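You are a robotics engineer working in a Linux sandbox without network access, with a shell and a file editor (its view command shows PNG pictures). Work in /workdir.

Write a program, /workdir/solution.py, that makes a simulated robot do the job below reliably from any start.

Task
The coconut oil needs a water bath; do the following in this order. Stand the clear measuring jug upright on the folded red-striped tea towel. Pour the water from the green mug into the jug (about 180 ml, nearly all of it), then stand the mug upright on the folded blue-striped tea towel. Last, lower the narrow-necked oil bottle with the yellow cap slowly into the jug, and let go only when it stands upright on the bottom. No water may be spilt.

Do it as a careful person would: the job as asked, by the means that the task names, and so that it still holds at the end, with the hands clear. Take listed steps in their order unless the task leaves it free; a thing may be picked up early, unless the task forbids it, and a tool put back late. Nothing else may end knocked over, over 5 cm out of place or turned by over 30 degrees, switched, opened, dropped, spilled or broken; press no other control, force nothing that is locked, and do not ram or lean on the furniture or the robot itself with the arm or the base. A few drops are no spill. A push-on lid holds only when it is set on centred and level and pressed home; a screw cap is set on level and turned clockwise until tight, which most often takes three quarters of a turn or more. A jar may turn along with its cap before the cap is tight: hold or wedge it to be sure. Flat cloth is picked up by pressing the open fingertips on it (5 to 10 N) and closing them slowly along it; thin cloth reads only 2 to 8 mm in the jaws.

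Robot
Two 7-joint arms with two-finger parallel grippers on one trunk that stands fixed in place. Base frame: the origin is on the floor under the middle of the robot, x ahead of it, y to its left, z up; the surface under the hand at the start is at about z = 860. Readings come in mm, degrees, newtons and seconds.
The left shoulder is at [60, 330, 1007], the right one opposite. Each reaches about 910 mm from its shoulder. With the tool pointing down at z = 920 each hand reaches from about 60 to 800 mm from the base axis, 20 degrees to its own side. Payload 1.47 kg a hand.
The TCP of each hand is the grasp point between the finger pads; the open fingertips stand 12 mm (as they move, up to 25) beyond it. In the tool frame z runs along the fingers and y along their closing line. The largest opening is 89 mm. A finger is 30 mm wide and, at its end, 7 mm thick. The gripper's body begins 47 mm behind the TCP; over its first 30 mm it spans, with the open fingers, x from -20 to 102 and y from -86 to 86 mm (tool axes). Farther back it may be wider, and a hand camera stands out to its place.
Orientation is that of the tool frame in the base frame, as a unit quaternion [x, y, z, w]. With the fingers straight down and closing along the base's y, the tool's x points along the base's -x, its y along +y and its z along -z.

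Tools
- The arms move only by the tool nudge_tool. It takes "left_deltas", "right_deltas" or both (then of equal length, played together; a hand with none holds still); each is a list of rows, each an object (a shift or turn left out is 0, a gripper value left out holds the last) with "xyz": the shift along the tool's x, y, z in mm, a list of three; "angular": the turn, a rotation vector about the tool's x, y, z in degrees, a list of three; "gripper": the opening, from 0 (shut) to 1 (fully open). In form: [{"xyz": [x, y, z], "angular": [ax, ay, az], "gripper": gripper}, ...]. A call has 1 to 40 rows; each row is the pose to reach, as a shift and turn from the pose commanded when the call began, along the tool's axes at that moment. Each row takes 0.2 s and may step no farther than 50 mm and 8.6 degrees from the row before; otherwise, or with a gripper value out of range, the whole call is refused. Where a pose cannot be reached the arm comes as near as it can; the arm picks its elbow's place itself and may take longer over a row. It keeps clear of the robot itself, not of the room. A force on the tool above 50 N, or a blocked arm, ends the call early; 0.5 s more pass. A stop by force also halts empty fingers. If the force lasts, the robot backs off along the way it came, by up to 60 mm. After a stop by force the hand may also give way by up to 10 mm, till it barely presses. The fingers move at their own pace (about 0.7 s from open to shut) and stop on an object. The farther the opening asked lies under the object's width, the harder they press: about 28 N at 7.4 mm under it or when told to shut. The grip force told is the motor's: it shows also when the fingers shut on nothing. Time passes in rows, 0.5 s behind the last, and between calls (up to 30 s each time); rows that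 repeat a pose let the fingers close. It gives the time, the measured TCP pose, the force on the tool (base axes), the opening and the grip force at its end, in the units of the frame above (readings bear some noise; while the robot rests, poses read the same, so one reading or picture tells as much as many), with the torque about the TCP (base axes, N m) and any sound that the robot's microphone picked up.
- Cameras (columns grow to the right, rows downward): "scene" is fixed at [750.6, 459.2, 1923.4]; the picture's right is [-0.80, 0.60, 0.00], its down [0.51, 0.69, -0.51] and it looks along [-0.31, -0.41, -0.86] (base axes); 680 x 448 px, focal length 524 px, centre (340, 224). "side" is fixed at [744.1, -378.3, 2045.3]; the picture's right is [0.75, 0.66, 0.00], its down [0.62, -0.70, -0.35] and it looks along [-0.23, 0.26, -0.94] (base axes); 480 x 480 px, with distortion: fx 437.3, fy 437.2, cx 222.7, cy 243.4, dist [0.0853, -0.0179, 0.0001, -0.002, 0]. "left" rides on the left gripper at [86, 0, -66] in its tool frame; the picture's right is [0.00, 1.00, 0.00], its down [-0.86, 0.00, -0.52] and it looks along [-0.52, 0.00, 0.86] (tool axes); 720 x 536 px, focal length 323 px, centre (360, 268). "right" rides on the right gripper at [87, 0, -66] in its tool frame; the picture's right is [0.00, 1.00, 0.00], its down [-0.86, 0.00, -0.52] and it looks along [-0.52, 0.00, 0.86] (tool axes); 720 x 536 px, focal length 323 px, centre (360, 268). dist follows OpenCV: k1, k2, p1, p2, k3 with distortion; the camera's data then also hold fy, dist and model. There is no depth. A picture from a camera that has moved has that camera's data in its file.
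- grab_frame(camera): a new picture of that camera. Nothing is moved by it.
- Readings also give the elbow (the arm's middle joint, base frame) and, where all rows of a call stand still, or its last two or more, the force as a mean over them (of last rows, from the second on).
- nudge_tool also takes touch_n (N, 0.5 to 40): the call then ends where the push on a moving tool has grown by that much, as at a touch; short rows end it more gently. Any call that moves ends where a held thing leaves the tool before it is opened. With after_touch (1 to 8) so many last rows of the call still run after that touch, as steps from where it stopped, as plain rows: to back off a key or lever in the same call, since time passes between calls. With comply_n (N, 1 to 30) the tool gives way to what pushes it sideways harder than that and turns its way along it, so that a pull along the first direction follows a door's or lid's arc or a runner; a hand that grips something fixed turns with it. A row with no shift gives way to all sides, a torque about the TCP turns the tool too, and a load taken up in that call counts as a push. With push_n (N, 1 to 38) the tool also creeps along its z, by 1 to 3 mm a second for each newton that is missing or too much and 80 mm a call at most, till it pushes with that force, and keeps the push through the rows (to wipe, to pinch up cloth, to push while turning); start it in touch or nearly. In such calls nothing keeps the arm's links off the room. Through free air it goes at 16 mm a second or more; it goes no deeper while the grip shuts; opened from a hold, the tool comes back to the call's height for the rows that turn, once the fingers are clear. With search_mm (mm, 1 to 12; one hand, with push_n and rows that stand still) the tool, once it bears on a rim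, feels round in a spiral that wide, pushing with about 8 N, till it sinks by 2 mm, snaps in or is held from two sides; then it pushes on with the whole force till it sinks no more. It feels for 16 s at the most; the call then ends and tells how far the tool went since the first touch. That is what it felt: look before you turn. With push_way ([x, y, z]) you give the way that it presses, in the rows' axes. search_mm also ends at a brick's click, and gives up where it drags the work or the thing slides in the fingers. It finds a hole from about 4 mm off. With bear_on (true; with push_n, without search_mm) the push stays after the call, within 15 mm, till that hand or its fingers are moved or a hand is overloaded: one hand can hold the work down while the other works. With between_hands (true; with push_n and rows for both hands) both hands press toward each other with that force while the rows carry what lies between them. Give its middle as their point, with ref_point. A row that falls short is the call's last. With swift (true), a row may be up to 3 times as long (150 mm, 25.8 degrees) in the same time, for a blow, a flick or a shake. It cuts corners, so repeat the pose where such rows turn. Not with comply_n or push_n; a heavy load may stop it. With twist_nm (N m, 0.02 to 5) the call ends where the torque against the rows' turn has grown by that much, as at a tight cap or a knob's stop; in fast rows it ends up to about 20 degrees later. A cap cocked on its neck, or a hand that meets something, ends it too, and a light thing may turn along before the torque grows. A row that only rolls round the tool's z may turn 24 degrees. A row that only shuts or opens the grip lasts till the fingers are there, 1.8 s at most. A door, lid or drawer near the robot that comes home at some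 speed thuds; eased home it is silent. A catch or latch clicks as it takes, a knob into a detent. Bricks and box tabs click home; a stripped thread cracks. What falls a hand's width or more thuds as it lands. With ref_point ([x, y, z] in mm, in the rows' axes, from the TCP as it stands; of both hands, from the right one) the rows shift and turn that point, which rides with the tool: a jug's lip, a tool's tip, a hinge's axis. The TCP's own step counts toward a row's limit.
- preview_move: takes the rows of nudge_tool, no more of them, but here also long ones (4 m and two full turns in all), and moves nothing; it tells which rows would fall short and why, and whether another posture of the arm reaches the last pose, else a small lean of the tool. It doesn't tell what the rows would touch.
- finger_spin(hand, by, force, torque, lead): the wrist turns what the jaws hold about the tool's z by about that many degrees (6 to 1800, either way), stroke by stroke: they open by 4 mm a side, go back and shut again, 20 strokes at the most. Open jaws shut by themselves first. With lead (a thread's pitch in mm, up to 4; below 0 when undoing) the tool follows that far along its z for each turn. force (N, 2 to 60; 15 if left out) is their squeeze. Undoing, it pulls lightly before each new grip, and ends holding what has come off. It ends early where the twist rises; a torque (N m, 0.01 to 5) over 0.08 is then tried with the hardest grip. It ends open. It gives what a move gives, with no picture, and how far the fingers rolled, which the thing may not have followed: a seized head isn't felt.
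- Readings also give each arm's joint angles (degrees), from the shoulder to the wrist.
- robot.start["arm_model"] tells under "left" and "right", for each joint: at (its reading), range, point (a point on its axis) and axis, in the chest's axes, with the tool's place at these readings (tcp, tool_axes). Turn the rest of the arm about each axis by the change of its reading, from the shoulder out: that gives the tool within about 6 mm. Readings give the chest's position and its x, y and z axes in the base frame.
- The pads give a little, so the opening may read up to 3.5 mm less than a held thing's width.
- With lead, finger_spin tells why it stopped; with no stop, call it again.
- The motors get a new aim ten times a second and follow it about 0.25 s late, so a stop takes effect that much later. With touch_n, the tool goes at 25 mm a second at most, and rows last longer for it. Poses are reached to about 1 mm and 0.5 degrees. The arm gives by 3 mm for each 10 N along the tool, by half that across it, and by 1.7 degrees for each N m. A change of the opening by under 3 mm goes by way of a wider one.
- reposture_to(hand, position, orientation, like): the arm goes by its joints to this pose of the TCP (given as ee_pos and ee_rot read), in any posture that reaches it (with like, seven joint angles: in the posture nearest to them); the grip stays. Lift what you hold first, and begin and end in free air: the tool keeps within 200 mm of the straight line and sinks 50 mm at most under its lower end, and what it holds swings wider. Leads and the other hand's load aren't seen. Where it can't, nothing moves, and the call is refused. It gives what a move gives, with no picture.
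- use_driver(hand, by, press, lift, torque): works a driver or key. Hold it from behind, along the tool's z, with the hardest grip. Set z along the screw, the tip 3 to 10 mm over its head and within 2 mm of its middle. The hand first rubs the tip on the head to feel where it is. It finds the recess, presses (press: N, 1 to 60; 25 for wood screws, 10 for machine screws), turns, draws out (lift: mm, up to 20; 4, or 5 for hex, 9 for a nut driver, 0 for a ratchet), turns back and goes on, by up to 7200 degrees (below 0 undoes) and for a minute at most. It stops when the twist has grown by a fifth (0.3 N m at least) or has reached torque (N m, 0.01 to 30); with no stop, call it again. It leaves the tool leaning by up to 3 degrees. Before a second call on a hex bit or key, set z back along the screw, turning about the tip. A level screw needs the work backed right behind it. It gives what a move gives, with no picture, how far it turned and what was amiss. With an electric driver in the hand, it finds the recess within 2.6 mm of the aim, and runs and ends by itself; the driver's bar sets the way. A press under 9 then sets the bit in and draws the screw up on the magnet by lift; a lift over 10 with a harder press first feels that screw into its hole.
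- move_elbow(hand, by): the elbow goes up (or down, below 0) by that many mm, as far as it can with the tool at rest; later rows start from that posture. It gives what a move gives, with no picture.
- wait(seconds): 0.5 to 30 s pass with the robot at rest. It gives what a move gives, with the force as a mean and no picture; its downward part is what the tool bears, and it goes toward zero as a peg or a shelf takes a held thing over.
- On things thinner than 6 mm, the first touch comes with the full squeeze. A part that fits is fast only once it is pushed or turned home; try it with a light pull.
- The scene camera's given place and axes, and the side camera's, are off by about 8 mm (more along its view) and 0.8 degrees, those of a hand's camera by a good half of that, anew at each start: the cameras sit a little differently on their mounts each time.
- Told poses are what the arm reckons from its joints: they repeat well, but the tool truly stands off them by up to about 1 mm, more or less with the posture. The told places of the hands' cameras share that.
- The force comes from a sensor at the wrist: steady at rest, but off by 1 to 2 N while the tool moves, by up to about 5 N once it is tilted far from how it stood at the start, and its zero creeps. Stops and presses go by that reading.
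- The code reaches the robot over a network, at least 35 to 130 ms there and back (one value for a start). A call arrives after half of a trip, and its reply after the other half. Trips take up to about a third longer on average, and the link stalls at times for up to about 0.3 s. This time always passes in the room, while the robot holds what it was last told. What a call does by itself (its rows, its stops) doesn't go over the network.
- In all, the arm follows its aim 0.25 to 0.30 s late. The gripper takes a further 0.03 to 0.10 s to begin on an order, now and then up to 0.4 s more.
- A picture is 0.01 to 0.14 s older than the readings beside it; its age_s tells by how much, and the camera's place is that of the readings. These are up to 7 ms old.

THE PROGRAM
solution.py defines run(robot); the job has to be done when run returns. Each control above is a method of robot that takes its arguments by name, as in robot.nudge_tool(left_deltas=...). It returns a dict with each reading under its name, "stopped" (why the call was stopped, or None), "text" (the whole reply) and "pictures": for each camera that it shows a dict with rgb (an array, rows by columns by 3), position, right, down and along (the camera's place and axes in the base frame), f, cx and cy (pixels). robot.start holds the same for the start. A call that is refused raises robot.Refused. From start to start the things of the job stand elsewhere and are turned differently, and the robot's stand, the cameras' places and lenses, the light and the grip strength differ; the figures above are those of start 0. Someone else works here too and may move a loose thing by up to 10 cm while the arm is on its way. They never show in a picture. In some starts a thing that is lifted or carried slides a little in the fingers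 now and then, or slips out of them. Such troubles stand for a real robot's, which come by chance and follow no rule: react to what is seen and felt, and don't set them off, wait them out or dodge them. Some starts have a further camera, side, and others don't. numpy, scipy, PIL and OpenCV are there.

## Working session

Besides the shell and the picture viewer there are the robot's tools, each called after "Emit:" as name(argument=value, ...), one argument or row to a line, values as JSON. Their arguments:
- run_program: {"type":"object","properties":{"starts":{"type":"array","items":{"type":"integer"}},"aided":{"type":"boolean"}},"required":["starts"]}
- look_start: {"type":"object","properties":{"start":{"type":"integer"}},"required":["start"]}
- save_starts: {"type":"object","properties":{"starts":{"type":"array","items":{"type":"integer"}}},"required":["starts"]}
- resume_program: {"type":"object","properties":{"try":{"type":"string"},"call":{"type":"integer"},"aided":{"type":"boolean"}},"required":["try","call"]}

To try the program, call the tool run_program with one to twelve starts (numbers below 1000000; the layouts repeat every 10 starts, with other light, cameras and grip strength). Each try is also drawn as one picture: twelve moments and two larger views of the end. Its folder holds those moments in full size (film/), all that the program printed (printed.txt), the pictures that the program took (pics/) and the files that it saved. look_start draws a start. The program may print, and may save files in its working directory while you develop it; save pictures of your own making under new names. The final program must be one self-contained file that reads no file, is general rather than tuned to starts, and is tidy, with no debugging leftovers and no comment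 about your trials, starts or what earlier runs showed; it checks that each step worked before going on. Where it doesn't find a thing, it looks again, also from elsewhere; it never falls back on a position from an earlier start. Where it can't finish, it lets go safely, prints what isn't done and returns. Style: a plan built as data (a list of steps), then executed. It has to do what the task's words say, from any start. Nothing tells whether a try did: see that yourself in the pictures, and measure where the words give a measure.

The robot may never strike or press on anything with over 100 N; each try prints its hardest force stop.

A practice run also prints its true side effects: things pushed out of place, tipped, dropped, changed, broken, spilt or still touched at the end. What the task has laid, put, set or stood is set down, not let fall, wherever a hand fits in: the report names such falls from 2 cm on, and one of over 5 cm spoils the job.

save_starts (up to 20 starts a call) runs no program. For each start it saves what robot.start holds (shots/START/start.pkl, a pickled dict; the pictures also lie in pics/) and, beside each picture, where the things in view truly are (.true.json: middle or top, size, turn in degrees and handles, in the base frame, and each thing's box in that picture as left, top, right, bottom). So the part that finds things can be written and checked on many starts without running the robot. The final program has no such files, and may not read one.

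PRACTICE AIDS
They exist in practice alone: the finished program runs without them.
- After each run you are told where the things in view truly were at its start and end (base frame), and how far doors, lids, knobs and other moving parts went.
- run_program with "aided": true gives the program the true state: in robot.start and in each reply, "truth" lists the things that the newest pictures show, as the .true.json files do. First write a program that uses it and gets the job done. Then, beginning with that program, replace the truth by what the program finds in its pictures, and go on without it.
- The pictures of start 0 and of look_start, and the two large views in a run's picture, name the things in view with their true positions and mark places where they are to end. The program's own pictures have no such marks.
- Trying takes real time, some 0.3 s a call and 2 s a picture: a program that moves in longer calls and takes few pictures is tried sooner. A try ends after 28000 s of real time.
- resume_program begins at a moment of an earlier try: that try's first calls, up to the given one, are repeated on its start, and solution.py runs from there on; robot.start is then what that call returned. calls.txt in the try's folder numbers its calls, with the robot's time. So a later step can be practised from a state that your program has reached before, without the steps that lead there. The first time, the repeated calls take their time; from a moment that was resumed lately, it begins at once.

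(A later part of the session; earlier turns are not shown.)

Emit:
run_program(
  starts=[2],
  aided=true,
)

```text
start 2: the program ran to its end; ended at 283 s after 195 calls; force stops 0; side effects: tea towel was pushed out of place; picture: runs/007_start2/film.png
truly, at the start (base frame, mm): measuring jug middle [429.0, 136.0, 932.0], turned 88.0 degrees; folded tea towel middle [425.0, -177.0, 868.0], turned 179.0 degrees; mug middle [439.0, -470.0, 907.0], turned 109.0 degrees; folded tea towel middle [498.0, 428.0, 868.0], turned -39.0 degrees; oil bottle middle [730.0, -97.0, 960.0], turned -86.0 degrees; jug top [428.0, 121.0, 864.0], turned 88.0 degrees; oil bottle cap middle [730.0, -97.0, 1055.0], turned -86.0 degrees; tea cup middle [737.0, -212.0, 1068.0], turned -176.0 degrees; small dip bowl middle [625.0, -136.0, 879.0], turned -84.0 degrees
truly, at the end (base frame, mm): measuring jug middle [426.0, -346.0, 949.0], turned 84.0 degrees; folded tea towel middle [426.0, -368.0, 868.0], turned -178.0 degrees; mug middle [438.0, -475.0, 907.0], turned 112.0 degrees; folded tea towel middle [498.0, 428.0, 868.0], turned -39.0 degrees; oil bottle middle [730.0, -97.0, 960.0], turned -86.0 degrees; jug top [424.0, -361.0, 881.0], turned 84.0 degrees
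5  -37.3   -6.6  129.2   71.7  127.5 -100.5] 
[240s #158 v54] travel right [-32.  -12.6   0.3  84.4   0.8  88.1  -1.4] [-31.4 -12.5  -0.   84.1   0.5  88.4  -1.3] 
[246s #162 v55] travel right [-63.8 -28.   -4.   99.9  33.5 100.7 -73.8] [-64.8 -27.9  -3.4  99.8  33.8 101.  -74.1] 
[246s #163 v56] spot mug [ 443.3 -491.9  860. ] yaw 0 0.36 ERR [-1.8  0.8  0. ]
pour the mug's water into the jug: the mug is not seen standing
[248s #164 v56] travel left [ -36.1  -20.8   -6.9  115.9   69.3  129.9 -105.6] [ -39.4  -20.7   -4.4  116.1   70.1  131.1 -106.4] 
[249s #165 v56] travel right [-58.3 -17.8  -4.4  90.8  35.2 105.6 -82.1] [-60.8 -17.9  -2.6  90.8  35.7 105.9 -82.8] 
[249s #167 v58] spot mug [ 443.3 -491.4  860. ] yaw 0 0.35 ERR [-1.8  1.2  0. ]
[251s #168 v58] travel left [ -31.4   -5.9   -2.7  102.5   73.6  122.  -104.5] [ -32.1   -5.9   -2.2  102.5   73.6  122.  -104.4] 
[254s #170 v59] travel left [-42.5 -37.8 -10.1 129.5  70.4 124.3 -99.5] [ -48.5  -37.3   -6.6  129.2   71.7  127.5 -100.5] 
[259s #174 v60] travel right [-32.6 -12.7   0.8  84.5   0.9  88.1  -1.9] [-31.4 -12.5  -0.   84.1   0.5  88.4  -1.3] 
[264s #178 v61] travel right [-63.7 -27.8  -4.   99.7  33.5 100.9 -73.9] [-64.8 -27.9  -3.4  99.8  33.8 101.  -74.1] 
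[264s #179 v62] spot mug [ 443.5 -491.9  860. ] yaw 0 0.36 ERR [-1.6  0.8  0. ]
pour the mug's water into the jug: the mug is not seen standing
[266s #180 v62] travel left [ -34.9  -21.    -7.9  116.3   69.3  129.7 -106. ] [ -39.4  -20.7   -4.4  116.1   70.1  131.1 -106.4] 
[268s #181 v62] travel right [-58.3 -18.   -4.2  90.9  34.8 105.3 -82.2] [-60.8 -17.9  -2.6  90.8  35.7 105.9 -82.8] 
[268s #183 v64] spot mug [ 442.7 -492.1  860. ] yaw 0 0.38 ERR [-2.4  0.5  0. ]
[270s #184 v64] travel left [ -30.3   -5.9   -3.7  102.3   73.2  121.8 -104. ] [ -32.1   -5.9   -2.2  102.5   73.6  122.  -104.4] 
[272s #186 v65] travel left [-42.  -38.1 -10.4 129.7  70.3 123.8 -99.1] [ -48.5  -37.3   -6.6  129.2   71.7  127.5 -100.5] 
[278s #190 v66] travel right [-31.4 -12.7   0.   84.5   0.4  88.1  -1.5] [-31.4 -12.5  -0.   84.1   0.5  88.4  -1.3] 
[283s #194 v67] travel right [-63.8 -28.1  -3.9  99.9  33.3 100.6 -73.6] [-64.8 -27.9  -3.4  99.8  33.8 101.  -74.1] 
[283s #195 v68] spot mug [ 443.3 -491.7  860. ] yaw 0 0.36 ERR [-1.8  1.   0. ]
pour the mug's water into the jug: the mug is not seen standing
Not done: pour the mug's water into the jug; stand the mug on the blue towel; lower the bottle into the jug; take the hands clear
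real 542 cpu 23
```

```bash
cd /workdir && wc -l parts/*.py dev/hooks.py && grep -v "^travel" runs/007_start2/printed.txt | cut -c1-260 | head -150
```

```text
   96 parts/00_head.py
  175 parts/10_geometry.py
  143 parts/20_camera.py
  118 parts/30_find.py
   81 parts/40_hand.py
  177 parts/50_plan.py
  212 parts/60_job.py
  192 parts/70_steps.py
   66 dev/hooks.py
 1260 total
[8s #3 v0] travel left [-10.5 -37.6  -1.  106.7   5.1  81.2 -11. ] [-11.3 -37.4  -0.7 106.4   5.6  81.5 -11.3] 
[17s #6 v0] travel right [-10.5 -37.5  -1.1 106.5   5.2  81.5 -11.1] [-11.2 -37.4  -0.7 106.4   5.6  81.5 -11.2] 
[37s #23 v8] mount [-0.5 -2.4 -9.7  0.2 -0.3 -0.1] 2085 
[61s #40 v16] mount [ 0.6 -4.1  4.2  0.4 -0.3  0.2] 1412 
[61s #40 v16] spot jug [427.6 120.1 860. ] yaw 0 0.78 ERR [-0.9 -0.9  0. ]
[61s #40 v16] spot mug [ 443.9 -487.4  860. ] yaw 0 0.66 ERR [-1.3  0.5  0. ]
[61s #40 v16] spot bottle [731.  -98.2 860. ] yaw 0 0.73 ERR [ 1.  -1.2  0. ]
Done: find the things
[78s #43 v16] travel right [ -54.2    4.3  -14.    79.6   58.9  140.2 -111.9] [ -66.7    4.    -0.6   79.9   58.3  139.3 -111.2] 
[86s #46 v16] travel left [ -57.5   -6.8   -5.6   92.2   57.9  134.8 -110.1] [ -61.3   -6.7   -2.2   92.2   58.2  135.2 -110.3] 
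[86s #48 v18] spot jug [428.1 117.8 860. ] yaw 0 0.71 ERR [-0.4 -3.3  0. ]
[86s #48 v18] handle jug [428.1 117.8 860. ] yaw 88 0.32 ERR [-0.4 -3.3  0. ] yaw 0
[86s #48 v18] grasp left jug 6 1.20 [430.4 203.7 968. ] az -92 pitch 90 (0, 0) 
[98s #52 v18] travel left [ 19.  -16.1  -0.3 109.2   0.1  86.9 107.2] [ 18.8 -16.1  -0.  109.3   0.   86.9 107.3] 
[98s #53 v19] spot jug [427.9 120.4 860. ] yaw 0 0.74 ERR [-0.6 -0.7  0. ]
[98s #53 v19] handle jug [427.9 120.4 860. ] yaw 88 0.62 ERR [-0.6 -0.7  0. ] yaw 0
[102s #56 v20] spot jug [427.1 120.3 860. ] yaw 0 0.68 ERR [-1.4 -0.7  0. ]
[102s #56 v20] handle jug [427.1 120.3 860. ] yaw 88 0.57 ERR [-1.4 -0.7  0. ] yaw 0
[108s #59 v20] closed 22.00 27.5 [-0.3  0.1  0.2] [ 0. -0. -0.] 
[110s #60 v20] carried None 22.00 jug foot [428. 122. 872.] tilt 0 | true-est [-0.4  1.  -6.2] tilt 5 
[111s #61 v20] weight [-0.  -0.2  1. ] [-0. -0.  0.] 
[111s #63 v22] towel red [ 423. -184.  877.] yaw 0 0.74 ERR [-2. -7. 18.]
[111s #63 v22] carry 1.14 (0, 0) 899.00 
   TRUTH #64 red [ 425. -177.  859.] -> [ 425. -288.  859.] yaw 179.0 -> -179.0 tilt 0
[116s #64 v22] carried None 22.00 jug foot [ 422. -184.  900.] tilt 0 | true-est [  0.7   7.9 -24.8] tilt 18 
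[116s #66 v24] towel red [ 422. -299.  877.] yaw 0 0.77 ERR [ -3. -11.  18.]
[116s #66 v24] carry 2.61 (0, 0) 922.39 
   TRUTH #67 red [ 425. -288.  859.] -> [ 426. -367.  859.] yaw -179.0 -> -178.0 tilt 0
[118s #67 v24] carried None 22.00 jug foot [ 423. -298.  926.] tilt 0 | true-est [  0.3  20.3 -43.8] tilt 34 
[118s #69 v26] towel red [ 424. -378.  877.] yaw 0 0.58 ERR [ -2. -11.  18.]
[118s #69 v26] carry inf (0, -135) 948.32 
stand the jug on the red towel: there is no way to the red towel
[118s #69 v26] carry inf (0, -135) 948.32 
[118s #69 v26] carry 2.65 (0, -45) 948.32 
[123s #70 v26] carried None 22.00 jug foot [424.  -1. 944.] tilt 0 | true-est [ 15.2  15.5 -44. ] tilt 35 
   STOP #71 stopped in row 5 (left hand): the force on the tool changed by as much as was asked; the commanded pose now lies on the row's line, as far along as the tool got
[125s #71 v26] carried stopped in row 5 (left hand): the force on the tool changed by as much as was asked; the commanded pose now lies on the row's line, as far along as the tool got 22.00 jug foot [424.  -1. 926.] tilt 0 | true-est [ 13.9  15.2 -43.6] tilt 3
[125s #71 v26] early touch 
[126s #72 v26] down 66.07 [ 0.1  0.1 -1.5] 
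   TRUTH #73 jug [438.   13.8 846. ] -> [456.2  28.8 851. ] yaw 43.0 -> 38.0 tilt 21
   TRUTH #74 jug [456.2  28.8 851. ] -> [476.3  47.6 860. ] yaw 38.0 -> 39.0 tilt 0
[140s #78 v26] travel left [ -43.1  -15.    -5.6  110.5   68.   135.6 -108.6] [ -45.6  -15.    -3.6  110.5   68.3  136.2 -109.1] 
[142s #79 v26] travel right [ -48.7  -26.2   -2.6  111.4   61.5  124.7 -102.3] [ -45.2  -26.5   -4.9  111.6   60.8  123.4 -101.4] 
[142s #81 v28] spot jug [476.1  45.5 860. ] yaw 0 0.74 ERR [-0.2 -2.1  0. ]
[142s #81 v28] handle jug [476.1  45.5 860. ] yaw 38 0.48 ERR [-0.2 -2.1  0. ] yaw -1
[147s #84 v28] travel right [ -53.5    0.2  -15.9   76.2   49.1  128.5 -106.1] [ -68.6    0.2   -0.9   76.3   49.1  128.6 -106.3] 
[149s #85 v28] travel left [ -47.3  -19.7   -7.6  105.6   58.9  127.3 -105.1] [ -52.3  -19.4   -4.   105.2   59.7  128.7 -105.7] 
[149s #87 v30] spot jug [477.   44.4 860. ] yaw 0 0.73 ERR [ 0.7 -3.2  0. ]
[149s #87 v30] handle jug [477.   44.4 860. ] yaw 41 0.72 ERR [ 0.7 -3.2  0. ] yaw 2
[149s #87 v30] grasp left jug 6 11.66 [542.8  99.8 968. ] az 41 pitch 60 (0, 90) 
[156s #91 v30] travel left [  12.2   30.1    2.2   53.8   24.9  112.8 -119. ] [  12.1   30.     2.4   54.1   24.8  112.5 -118.8] 
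[156s #92 v31] spot jug [475.7  46.9 860. ] yaw 0 0.74 ERR [-0.6 -0.7  0. ]
[156s #92 v31] handle jug [475.7  46.9 860. ] yaw 39 0.58 ERR [-0.6 -0.7  0. ] yaw 0
[160s #95 v32] spot jug [476.1  47.1 860. ] yaw 0 0.70 ERR [-0.2 -0.5  0. ]
[160s #95 v32] handle jug [476.1  47.1 860. ] yaw 39 0.55 ERR [-0.2 -0.5  0. ] yaw 0
[166s #98 v32] closed 21.60 27.4 [0.2 0.1 0.3] [-0. -0.  0.] 
[168s #99 v32] carried None 21.60 jug foot [476.  47. 872.] tilt 0 | true-est [ 0.4  0.5 -0.6] tilt 0 
[169s #100 v32] weight [0.  0.1 1.5] [ 0.1 -0.1 -0. ] 
[169s #102 v34] towel red [ 423. -367.  877.] yaw 0 0.72 ERR [-3.  1. 18.]
[169s #102 v34] carry 9.21 (0, 45) 937.00 
[175s #103 v34] carried None 21.60 jug foot [ 424. -368.  938.] tilt 0 | true-est [ 0.4  0.5 -0.7] tilt 0 
[175s #105 v36] towel red [ 422. -374.  877.] yaw 6 0.29 ERR [-4. -6. 18.]
[179s #108 v36] travel right [-58.2  26.3   4.2  42.   53.1 134.1 -97.9] [-58.6  26.6   5.3  41.4  52.5 134.1 -97.4] 
[181s #110 v37] travel right [ -69.1   -2.    -5.5   78.    47.4  132.7 -110.3] [ -73.5   -2.2   -1.3   78.3   47.6  132.7 -110.5] 
[181s #111 v38] towel red [ 425. -377.  877.] yaw 0 0.37 ERR [-1. -9. 18.]
[184s #112 v38] carried None 21.60 jug foot [ 424. -366.  891.] tilt 0 | true-est [-0.   0.5 -0.8] tilt 0 
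   STOP #113 stopped in row 4 (left hand): the force on the tool changed by as much as was asked; the commanded pose now lies on the row's line, as far along as the tool got
[186s #113 v38] carried stopped in row 4 (left hand): the force on the tool changed by as much as was asked; the commanded pose now lies on the row's line, as far along as the tool got 21.60 jug foot [ 424. -367.  889.] tilt 0 | true-est [-0.3  1.  -0.6] tilt 
[187s #114 v38] down 12.10 [ 0.1  0.1 -1.6] 
   TRUTH #115 jug [ 424.4 -365.9  888. ] -> [ 424.4 -360.9  877. ] yaw 84.0 -> 84.0 tilt 0
[192s #119 v40] spot jug [ 424.1 -361.6  877. ] yaw 0 0.73 ERR [-0.3 -0.7  0. ]
[192s #119 v40] handle jug [ 424.1 -361.6  877. ] yaw 84 0.49 ERR [-0.3 -0.7  0. ] yaw 0
[192s #119 v40] towel red [ 424. -378.  877.] yaw 0 0.28 ERR [ -2. -10.  18.]
[199s #122 v40] travel left [ -30.4   -5.7   -3.6  102.1   73.4  122.1 -104.2] [ -32.1   -5.9   -2.2  102.5   73.6  122.  -104.4] 
[201s #124 v41] travel left [-40.7 -38.7 -11.1 130.1  69.9 122.7 -99.1] [ -48.5  -37.3   -6.6  129.2   71.7  127.5 -100.5] 
[204s #126 v42] travel right [-57.8  26.4   3.8  41.9  53.2 134.2 -97.9] [-58.6  26.6   5.3  41.4  52.5 134.1 -97.4] 
[206s #128 v43] travel right [ -68.6   -2.3   -6.1   78.4   47.3  132.6 -110.5] [ -73.5   -2.2   -1.3   78.3   47.6  132.7 -110.5] 
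[206s #129 v44] towel red [ 424. -351.  877.] yaw 0 0.32 ERR [-2. 17. 18.]
Done: stand the jug on the red towel
[208s #130 v44] travel left [ -32.7  -21.1   -9.5  116.5   69.1  129.  -105.4] [ -39.4  -20.7   -4.4  116.1   70.1  131.1 -106.4] 
[210s #131 v44] travel right [-67.1 -17.8   1.8  90.4  37.3 107.1 -83.9] [-60.8 -17.9  -2.6  90.8  35.7 105.9 -82.8] 
[210s #133 v46] spot mug [ 443.3 -491.4  860. ] yaw 0 0.34 ERR [-1.8  1.3  0. ]
[212s #134 v46] travel left [ -28.2   -5.9   -5.6  102.4   73.   121.5 -104.2] [ -32.1   -5.9   -2.2  102.5   73.6  122.  -104.4] 
[216s #138 v47] travel left [ -45.6  -37.4   -8.3  129.3   71.2  126.  -100.1] [ -48.5  -37.3   -6.6  129.2   71.7  127.5 -100.5] 
[222s #142 v48] travel right [-32.3 -12.7   0.7  84.4   0.6  88.1  -1.5] [-31.4 -12.5  -0.   84.1   0.5  88.4  -1.3] 
[227s #146 v49] travel right [-63.7 -27.8  -4.1  99.7  33.4 100.9 -73.9] [-64.8 -27.9  -3.4  99.8  33.8 101.  -74.1] 
[227s #147 v50] spot mug [ 443.8 -492.   860. ] yaw 0 0.37 ERR [-1.3  0.7  0. ]
pour the mug's water into the jug: the mug is not seen standing
[229s #148 v50] travel left [ -38.2  -20.8   -5.3  116.1   69.6  130.6 -106.1] [ -39.4  -20.7   -4.4  116.1   70.1  131.1 -106.4] 
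[231s #149 v50] travel right [-58.2 -18.   -4.4  91.   35.1 105.4 -82.2] [-60.8 -17.9  -2.6  90.8  35.7 105.9 -82.8] 
[231s #151 v52] spot mug [ 443.  -491.6  860. ] yaw 0 0.38 ERR [-2.1  1.1  0. ]
[233s #152 v52] travel left [ -33.5   -5.8   -1.   102.4   73.8  122.2 -104.6] [ -32.1   -5.9   -2.2  102.5   73.6  122.  -104.4] 
[235s #154 v53] travel left [-43.8 -38.1  -9.3 129.8  70.8 124.7 -99.4] [ -48.5  -37.3   -6.6  129.2   71.7  127.5 -100.5] 
[240s #158 v54] travel right [-32.  -12.6   0.3  84.4   0.8  88.1  -1.4] [-31.4 -12.5  -0.   84.1   0.5  88.4  -1.3] 
[246s #162 v55] travel right [-63.8 -28.   -4.   99.9  33.5 100.7 -73.8] [-64.8 -27.9  -3.4  99.8  33.8 101.  -74.1] 
[246s #163 v56] spot mug [ 443.3 -491.9  860. ] yaw 0 0.36 ERR [-1.8  0.8  0. ]
pour the mug's water into the jug: the mug is not seen standing
[248s #164 v56] travel left [ -36.1  -20.8   -6.9  115.9   69.3  129.9 -105.6] [ -39.4  -20.7   -4.4  116.1   70.1  131.1 -106.4] 
[249s #165 v56] travel right [-58.3 -17.8  -4.4  90.8  35.2 105.6 -82.1] [-60.8 -17.9  -2.6  90.8  35.7 105.9 -82.8] 
[249s #167 v58] spot mug [ 443.3 -491.4  860. ] yaw 0 0.35 ERR [-1.8  1.2  0. ]
[251s #168 v58] travel left [ -31.4   -5.9   -2.7  102.5   73.6  122.  -104.5] [ -32.1   -5.9   -2.2  102.5   73.6  122.  -104.4] 
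[254s #170 v59] travel left [-42.5 -37.8 -10.1 129.5  70.4 124.3 -99.5] [ -48.5  -37.3   -6.6  129.2   71.7  127.5 -100.5] 
[259s #174 v60] travel right [-32.6 -12.7   0.8  84.5   0.9  88.1  -1.9] [-31.4 -12.5  -0.   84.1   0.5  88.4  -1.3] 
[264s #178 v61] travel right [-63.7 -27.8  -4.   99.7  33.5 100.9 -73.9] [-64.8 -27.9  -3.4  99.8  33.8 101.  -74.1] 
[264s #179 v62] spot mug [ 443.5 -491.9  860. ] yaw 0 0.36 ERR [-1.6  0.8  0. ]
pour the mug's water into the jug: the mug is not seen standing
[266s #180 v62] travel left [ -34.9  -21.    -7.9  116.3   69.3  129.7 -106. ] [ -39.4  -20.7   -4.4  116.1   70.1  131.1 -106.4] 
[268s #181 v62] travel right [-58.3 -18.   -4.2  90.9  34.8 105.3 -82.2] [-60.8 -17.9  -2.6  90.8  35.7 105.9 -82.8] 
[268s #183 v64] spot mug [ 442.7 -492.1  860. ] yaw 0 0.38 ERR [-2.4  0.5  0. ]
[270s #184 v64] travel left [ -30.3   -5.9   -3.7  102.3   73.2  121.8 -104. ] [ -32.1   -5.9   -2.2  102.5   73.6  122.  -104.4] 
[272s #186 v65] travel left [-42.  -38.1 -10.4 129.7  70.3 123.8 -99.1] [ -48.5  -37.3   -6.6  129.2   71.7  127.5 -100.5] 
[278s #190 v66] travel right [-31.4 -12.7   0.   84.5   0.4  88.1  -1.5] [-31.4 -12.5  -0.   84.1   0.5  88.4  -1.3] 
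[283s #194 v67] travel right [-63.8 -28.1  -3.9  99.9  33.3 100.6 -73.6] [-64.8 -27.9  -3.4  99.8  33.8 101.  -74.1] 
[283s #195 v68] spot mug [ 443.3 -491.7  860. ] yaw 0 0.36 ERR [-1.8  1.   0. ]
pour the mug's water into the jug: the mug is not seen standing
Not done: pour the mug's water into the jug; stand the mug on the blue towel; lower the bottle into the jug; take the hands clear
real 542 cpu 23
```

```bash
cd /workdir && cat parts/00_head.py parts/10_geometry.py parts/20_camera.py
```

```text
"""Water bath for the coconut oil. Lengths are in mm, angles in degrees, forces in N."""
from dataclasses import dataclass
from functools import cached_property
from itertools import combinations, product

import cv2
import numpy as np
from scipy import ndimage
from scipy.optimize import least_squares
from scipy.spatial.transform import Rotation

UP = np.array([0.0, 0.0, 1.0])
COUNTER = 860.0
WORK_AREA = ((270.0, 860.0), (-760.0, 760.0))
TOWEL_SIDE, TOWEL_THICKNESS = 152.0, 17.0
FULL_WIDTH = 89.0
ROW_TIME = 0.2
FREE, CARRY, GENTLE, CREEP = (200.0, 38.0), (110.0, 28.0), (45.0, 15.0), (10.0, 5.0)   # mm and degrees a second
POURING = (40.0, 9.0)
POUR_TILTS = (25.0, 42.0, 55.0, 70.0, 88.0, 106.0)
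WATER_ML = 180.0
JUG_FLOOR = 4.0
REST_PULL = np.array([0.1, 0.0, 0.4, 0.0, 0.1, 0.0, 0.0])
MOUNT_SPREAD = np.array([5.0, 5.0, 5.0, 0.5, 0.5, 0.5])


@dataclass(frozen=True)
class Shape:
    """A round thing in its own frame: origin under its axis, z up, x toward its handle."""
    name: str
    foot: tuple          # radius and height of the lower circle of the part that is sought in pictures
    rim: tuple           # radius and height of the upper one
    wall_ink: str
    top_ink: str
    radius: float        # of the whole body
    jaws: float          # width where it is gripped
    opening: float       # of the fingers as they come
    handle: tuple = ()   # radius and height along the handle's middle line
    handle_width: float = 0.0

    @property
    def height(self):
        return self.rim[1]

    @property
    def handle_line(self):
        return np.array([(radius, 0.0, z) for radius, z in self.handle]).reshape(-1, 3)

    @property
    def balls(self):
        """Balls (x, y, z, radius) that roughly fill it."""
        body = [(0, 0, z, self.radius) for z in np.linspace(0.7 * self.radius, self.height - self.radius, 4)]
        return np.array(body + [(radius, 0, z, self.handle_width / 2) for radius, z in self.handle[1::3]])

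    @property
    def hull(self):
        return np.vstack([circle(self.radius, 0.0, 12), circle(self.radius, self.height, 12), self.handle_line])


JUG = Shape("jug", (50.0, 2.0), (59.5, 145.0), "pale", "pale", 62.0, 22.0, 60.0,
            ((68, 133), (78, 133), (88, 130), (95, 118), (95, 103), (95, 88), (94, 73), (94, 58), (93, 43)), 22.0)
MUG = Shape("mug", (37.5, 3.0), (38.5, 95.0), "green", "bright", 39.0, 78.0, FULL_WIDTH,
            ((47, 79), (56, 80), (66, 74), (71, 60), (70, 46), (65, 32), (56, 21), (47, 16)), 14.0)
BOTTLE = Shape("bottle", (17.5, 181.0), (17.5, 204.0), "yellow", "yellow", 30.0, 35.0, 62.0)

HOVER = COUNTER + 255.0   # a TCP height from which the fingers clear every thing of the job
CAMERA_PLACE = np.array([86.0, 0.0, -66.0])
BEST_SIGHT = np.array([-0.40, 0.0, 0.9165])   # in tool axes: in the picture's middle, clear of the fingers

# Groups of the left hand's poses (place, azimuth, pitch) for the survey; the right hand's are mirrored.
# A group of three is a stereo set.
SURVEY = [
    [((400, 330, 1240), 45, 50)],
    [((440, 270, 1270), 0, 15), ((440, 220, 1270), 0, 15), ((470, 270, 1305), 0, 15)],
    [((400, 200, 1230), -50, 55)],
    [((440, 230, 1260), 0, 48), ((440, 180, 1260), 0, 48), ((395, 230, 1255), 0, 48)],
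]

SLIDING = np.eye(6)[:2]
BALL = np.array([way / np.linalg.norm(way) for way in product((-1.0, 0.0, 1.0), repeat=3) if any(way)])


class Mishap(Exception):
    """Something went otherwise than planned; the step can be tried again."""


@dataclass
class Thing:
    shape: Shape
    frame: np.ndarray            # where it was last seen or put
    holder: "Hand" = None
    in_hand: np.ndarray = None   # its frame in the holder's tool axes

    @property
    def now(self):
        return self.holder.pose @ self.in_hand if self.holder else self.frame


# ---------------------------------------------------------------- geometry

def pose(position, rotation=np.eye(3)):
    """A 4 x 4 pose, or a stack of them; most helpers here take stacks as well."""
    position = np.asarray(position, float)
    out = np.tile(np.eye(4), (*np.broadcast_shapes(position.shape[:-1], rotation.shape[:-2]), 1, 1))
    out[..., :3, :3], out[..., :3, 3] = rotation, position
    return out


def turn(axis, degrees):
    return Rotation.from_rotvec(axis * np.asarray(degrees, float)[..., None], degrees=True).as_matrix()


def heading(degrees):
    angle = np.radians(degrees)
    return np.stack([np.cos(angle), np.sin(angle), np.zeros_like(angle)], -1)


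def bearing(vector):
    return np.degrees(np.arctan2(vector[..., 1], vector[..., 0]))


def wrapped(degrees):
    return (degrees + 180.0) % 360.0 - 180.0


def pointing(azimuth, pitch=90.0, camera_above=False):
    """Tool axes for fingers that point along azimuth, pitch below level, and close horizontally."""
    z = heading(azimuth) * np.cos(np.radians(pitch)) - UP * np.sin(np.radians(pitch))
    y = heading(azimuth + (-90.0 if camera_above else 90.0))
    return np.column_stack([np.cross(y, z), y, z])


def shifted(frame, by):
    return pose(frame[..., :3, 3] + by, frame[..., :3, :3])


def at_height(frame, z):
    return shifted(frame, UP * (z - frame[..., 2, 3])[..., None])


def placed(frame, points):
    return points @ np.swapaxes(frame[..., :3, :3], -1, -2) + frame[..., None, :3, 3]


def gap(a, b):
    """The distance and the angle between two poses."""
    angle = Rotation.from_matrix(np.swapaxes(a[..., :3, :3], -1, -2) @ b[..., :3, :3]).magnitude()
    return np.linalg.norm(a[..., :3, 3] - b[..., :3, 3], axis=-1), np.degrees(angle)


def between(a, b, share):
    """The pose a share of the way from a to b."""
    spin = Rotation.from_matrix(np.swapaxes(a[..., :3, :3], -1, -2) @ b[..., :3, :3]).as_rotvec()
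    out = a + (b - a) * share
    out[..., :3, :3] = a[..., :3, :3] @ Rotation.from_rotvec(spin * share).as_matrix()
    return out


def circle(radius, z, count):
    angle = np.linspace(0.0, 2 * np.pi, count, endpoint=False)
    return np.column_stack([radius * np.cos(angle), radius * np.sin(angle), np.full(count, z)])


def unit(vectors):
    return vectors / np.maximum(np.linalg.norm(vectors, axis=-1, keepdims=True), 1e-9)


# ---------------------------------------------------------------- the arm's kinematics

class Chain:
    """Kinematics of one arm, for many postures at once. Joint angles are in radians."""

    def __init__(self, start, side):
        model = start["arm_model"][side]
        axes, origin = np.array(start["chest axes"]).T, np.array(start["chest position"])
        self.zero = np.radians(model["at"])
        self.low, self.high = np.radians(model["range"]).T
        self.points = np.array(model["point"]) @ axes.T + origin
        self.axes = unit(np.array(model["axis"]) @ axes.T)
        self.skews = np.array([np.cross(np.eye(3), axis) for axis in self.axes])
        self.tool = pose(axes @ model["tcp"] + origin,
                         Rotation.from_matrix(axes @ np.array(model["tool_axes"]).T).as_matrix())
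        self.shoulder = self.points[1]

    def forward(self, q):
        """Tool poses, and a point on and the direction of each joint's axis."""
        rotation, shift = np.tile(np.eye(3), (len(q), 1, 1)), np.zeros((len(q), 3))
        points, axes = np.empty((2, len(q), 7, 3))
        for i, (point, skew) in enumerate(zip(self.points, self.skews)):
            angle = (q[:, i] - self.zero[i])[:, None, None]
            points[:, i], axes[:, i] = rotation @ point + shift, rotation @ self.axes[i]
            rotation = rotation @ (np.eye(3) + np.sin(angle) * skew + (1 - np.cos(angle)) * (skew @ skew))
            shift = points[:, i] - rotation @ point
        tool = np.tile(np.eye(4), (len(q), 1, 1))
        tool[:, :3, :3], tool[:, :3, 3] = rotation @ self.tool[:3, :3], rotation @ self.tool[:3, 3] + shift
        return tool, points, axes

    def solve(self, q, goals, rounds, rest=None):
        """Goes to the goals by the least joint motion, as the arm does; also gives the miss in mm."""
        for done in range(rounds + 1):
            tool, points, axes = self.forward(q)
            spin = Rotation.from_matrix(goals[:, :3, :3] @ np.swapaxes(tool[:, :3, :3], 1, 2)).as_rotvec()
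            error = np.hstack([goals[:, :3, 3] - tool[:, :3, 3], 300.0 * spin])
            if done == rounds:
                return q, np.linalg.norm(error, axis=1)
            columns = np.concatenate([np.cross(axes, tool[:, None, :3, 3] - points), 300.0 * axes], axis=2)
            jacobian = np.swapaxes(columns, 1, 2)
            drift = np.zeros_like(q) if rest is None or done > rounds - 4 else REST_PULL * (rest - q)
            error = error[..., None] - jacobian @ drift[..., None]
            step = drift + (columns @ np.linalg.solve(jacobian @ columns + 20.0 * np.eye(6), error))[..., 0]
            q = q + step * np.minimum(1.0, 0.4 / np.abs(step).max(axis=1, keepdims=True).clip(1e-9))

    def postures(self, goals):
        """Elbow-up postures for the tool poses, and how far each misses."""
        wrists = goals[:, :3, 3] - 247.0 * goals[:, :3, 2] - self.shoulder
        rest = np.tile(np.radians([0.0, -10.0, 0.0, 90.0, 0.0, 80.0, 0.0]), (len(goals), 1))
        rest[:, 0] = np.arctan2(wrists[:, 1], wrists[:, 0]) * np.sign(self.axes[0, 2])
        tool, _, axes = self.forward(rest)
        rest[:, 6] = np.arctan2((np.cross(tool[:, :3, 1], goals[:, :3, 1]) * axes[:, 6]).sum(1),
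                                (tool[:, :3, 1] * goals[:, :3, 1]).sum(1))
        q, miss = self.solve(rest, goals, 30, rest)
        q[:, ::2] = (q[:, ::2] + np.pi) % (2 * np.pi) - np.pi
        return q, miss

    def swing(self, q, goals, steps=12):
        """The postures on the straight way through the joints' space."""
        return [q + (goals - q) * share for share in np.linspace(0.0, 1.0, steps + 1)[1:]]

    def margin(self, q):
        """Degrees left to the nearest joint stop."""
        return np.degrees(np.minimum(q - self.low, self.high - q).min(axis=1))


def box(*spans):
    return np.array(list(product(*spans)), float)


def fingertip(width):
    """How far the fingertips stand beyond the TCP."""
    return 12.0 + 13.0 * np.sqrt(max(1.0 - (width / FULL_WIDTH) ** 2, 0.0))


def finger_boxes(width):
    """Corners of the parts of the gripper that its own camera sees, in tool axes."""
    half, tip = width / 2, fingertip(width)
    finger = [box((-16.5, 16.5), (half - 2, half + 11), (tip - 50, tip + 1)),
              box((-18, 18), (half - 8, half + 42), (-56, tip - 42))]
    return finger + [part * [1, -1, 1] for part in finger] + [box((-30, 30), (-45, 45), (-58, -45))]


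def hand_balls(width):
    """Balls (x, y, z, radius) that fill the gripper and its camera, in tool axes."""
    half, tip = width / 2, fingertip(width)
    finger = np.array([(0, half + 2, tip - 10, 13), (0, half + 4, tip - 35, 15), (0, half + 22, tip - 68, 21),
                       (0, 25, -75, 30)])
    body = [(0, 0, -115, 42), (0, 0, -165, 44), (90, 0, -80, 24), (58, 0, -106, 14), (-44, 0, -102, 26)]
    return np.vstack([finger, finger * [1, -1, 1, 1], body])


def link_balls(points):
    """Balls that fill the arm's links, from the points on its joints' axes."""
    shares = np.array([0.0, 0.25, 0.5, 0.75])[:, None]
    middles = np.concatenate([points[:, None, a] + shares * (points[:, None, b] - points[:, None, a])
                              for a, b in ((1, 3), (3, 5))] + [points[:, 5:], points[:, 5:].mean(1, keepdims=True)], 1)
    radii = np.array([80, 80, 80, 80, 80, 80, 75, 65, 65, 55, 60.0])
    return np.concatenate([middles, np.broadcast_to(radii[:, None], (*middles.shape[:2], 1))], 2)


def moved_balls(frames, balls):
    middles = placed(frames, balls[..., :3])
    return np.concatenate([middles, np.broadcast_to(balls[..., 3:], (*middles.shape[:-1], 1))], -1)


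# ---------------------------------------------------------------- pictures

def excess(channel, others):
    """How far one colour channel stands out, as a share of its own value."""
    return (channel - others) / (channel + 30.0)


# Each ink rises by about 1 from the surroundings to the thing that has it.
INKS = {
    "pale": lambda r, g, b: np.log(np.minimum(np.minimum(r, g), b) + 15.0) / 0.35,
    "bright": lambda r, g, b: np.log(g + 15.0) / 0.45,
    "green": lambda r, g, b: 2 * np.clip((excess(g, np.maximum(r, b)) - 0.12) / 0.25, 0, 1) * np.clip(g / 45 - 0.6, 0, 1),
    "yellow": lambda r, g, b: 2 * np.clip((excess(r, b) - 0.2) / 0.2, 0, 1) * np.clip((np.minimum(r, g) - 70) / 50, 0, 1),
    "red": lambda r, g, b: np.clip((excess(r, np.maximum(g, b)) - 0.2) / 0.15, 0, 1),
    "blue": lambda r, g, b: np.clip((excess(b, r) - 0.15) / 0.15, 0, 1),
}


def sample(image, pixels):
    flat = pixels.reshape(-1, 2).astype(np.float32)
    rows = np.pad(flat, ((0, -len(flat) % 1024), (0, 0))).reshape(-1, 1024, 2)
    return cv2.remap(image, rows, None, cv2.INTER_LINEAR).ravel()[:len(flat)].reshape(pixels.shape[:-1])


class View:
    """A picture and its camera.

    mount is the camera's error, as a shift and a turn in its own axes. boxes (sets of corners)
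    and balls (rows of x, y, z, radius) are the parts of the robot that may cover the scene.
    """

    def __init__(self, picture, mount=np.zeros(6), boxes=(), balls=()):
        self.picture, self.rgb = picture, np.ascontiguousarray(picture["rgb"])
        self.boxes, self.balls = list(boxes), balls
        self.focal = np.array([picture["f"], picture.get("fy", picture["f"])])
        self.centre = np.array([picture["cx"], picture["cy"]]) - 0.5
        self.size = np.array(self.rgb.shape[1::-1])
        self.inks = {}
        self.remount(mount)

    def remount(self, mount):
        told = np.column_stack([self.picture[name] for name in ("right", "down", "along")])
        self.origin = self.picture["position"] + told @ mount[:3]
        self.axes = told @ Rotation.from_rotvec(mount[3:], degrees=True).as_matrix()
        self.__dict__.pop("clear", None)

    def project(self, points):
        local = (points - self.origin) @ self.axes
        return np.clip(local[..., :2] / np.maximum(local[..., 2:], 1e-3), -20, 20) * self.focal + self.centre

    def rays(self, pixels):
        flat = (pixels - self.centre) / self.focal
        return unit(np.concatenate([flat, np.ones_like(flat[..., :1])], -1) @ self.axes.T)

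    def without(self, mask, boxes):
        for corners in boxes:
            if ((corners - self.origin) @ self.axes[:, 2]).min() > 1.0:
                cv2.fillConvexPoly(mask, cv2.convexHull(self.project(corners).astype(np.int32)), 0.0)
        return mask

    @cached_property
    def clear(self):
        """1 where the robot does not cover the scene."""
        mask = np.pad(np.ones(self.size[::-1] - 4, np.float32), 2)
        for *middle, radius in self.balls:
            ahead = (middle - self.origin) @ self.axes[:, 2]
            if ahead > 1.8 * radius:
                self.without(mask, [middle + radius * BALL])
        return self.without(mask, self.boxes)

    def ink(self, name, blur):
        """An ink of the picture, blurred by about that many pixels."""
        key = name, max(round(2 * np.log2(blur)), -1)
        if key not in self.inks:
            ink = INKS[name](*cv2.split(self.rgb.astype(np.float32))).astype(np.float32)
            self.inks[key] = cv2.GaussianBlur(ink, (0, 0), 2 ** (key[1] / 2))
        return self.inks[key]

    @cached_property
    def grey(self):
        return np.sqrt(cv2.cvtColor(self.rgb, cv2.COLOR_RGB2GRAY).astype(np.float32))


def calibrate(views):
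    """The mount error of a hand's camera: the one with which the rays to matching features meet."""
    sift = cv2.SIFT_create(2500, contrastThreshold=0.015, enable_precise_upscale=True)
    features = [sift.detectAndCompute((16 * view.grey).astype(np.uint8), view.clear.astype(np.uint8))
                for view in views]
    pairs = []
    for (a, (keys_a, codes_a)), (b, (keys_b, codes_b)) in combinations(zip(views, features), 2):
        matches = np.array([(keys_a[best.queryIdx].pt, keys_b[best.trainIdx].pt)
                            for best, second in cv2.BFMatcher().knnMatch(codes_a, codes_b, k=2)
                            if best.distance < 0.72 * second.distance]).reshape(-1, 2, 2)
        pairs.append((a, b, matches[np.linalg.norm(matches[:, 0] - matches[:, 1], axis=1) > 4][:150]))

    def misses(mount):
        for view in views:
            view.remount(mount)
        out = []
        for a, b, matches in pairs:
            base, ray_a, ray_b = b.origin - a.origin, a.rays(matches[:, 0]), b.rays(matches[:, 1])
            across_a, across_b = np.cross(base, ray_a), np.cross(base, ray_b)
            out.append(a.focal[0] * (across_a * ray_b).sum(1) / np.sqrt((across_a ** 2 + across_b ** 2).sum(1)))
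        return np.concatenate(out)

    def softened(mount, scale):
        miss = misses(mount)
        return np.concatenate([np.sign(miss) * np.sqrt(np.log1p((miss / scale) ** 2)), mount / MOUNT_SPREAD])

    mount = np.zeros(6)
    for scale in (4.0, 1.5, 0.5):
        mount = least_squares(softened, mount, args=(scale,)).x
    return mount, int((np.abs(misses(mount)) < 1.0).sum())


def surface_points(middle, *others):
    """Points on the edges and textures that three views taken side by side agree on."""
    def texture(view):
        fine = cv2.GaussianBlur(view.grey, (0, 0), 0.8)
        return (fine - cv2.blur(fine, (9, 9))) * view.clear

    rays = middle.rays(np.stack(np.meshgrid(*map(np.arange, middle.size)), -1))
    rays /= (rays @ middle.axes[:, 2])[..., None]
    corners = np.array([(0, 0), (1, 0), (1, 1), (0, 1)]) * (middle.size - 1)
    depths = 1 / np.linspace(1 / 1000, 1 / 170, 100)
    own, theirs = texture(middle), [texture(view) for view in others]
    energy = cv2.blur(own ** 2, (9, 9)) + 0.01
    likeness = np.ones((len(depths), *own.shape), np.float32)
    for layer, depth in zip(likeness, depths):
        for view, image in zip(others, theirs):
            there = view.project(middle.origin + depth * rays[corners[:, 1], corners[:, 0]])
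            warp = cv2.getPerspectiveTransform(there.astype(np.float32), corners.astype(np.float32))
            moved = cv2.warpPerspective(image, warp, tuple(middle.size))
            np.minimum(layer, cv2.blur(moved * own, (9, 9)) / np.sqrt(energy * (cv2.blur(moved ** 2, (9, 9)) + 0.01)),
                       out=layer)
    best, top = likeness.argmax(0), likeness.max(0)
    for index, layer in enumerate(likeness):
        layer[np.abs(best - index) <= 4] = -1
    index = np.where((top > 0.65) & (top - likeness.max(0) > 0.15), best, -1).astype(np.int16)
    cv2.filterSpeckles(index, -1, 60, 1)
    return (middle.origin + rays * depths[best][..., None])[index >= 0]
```

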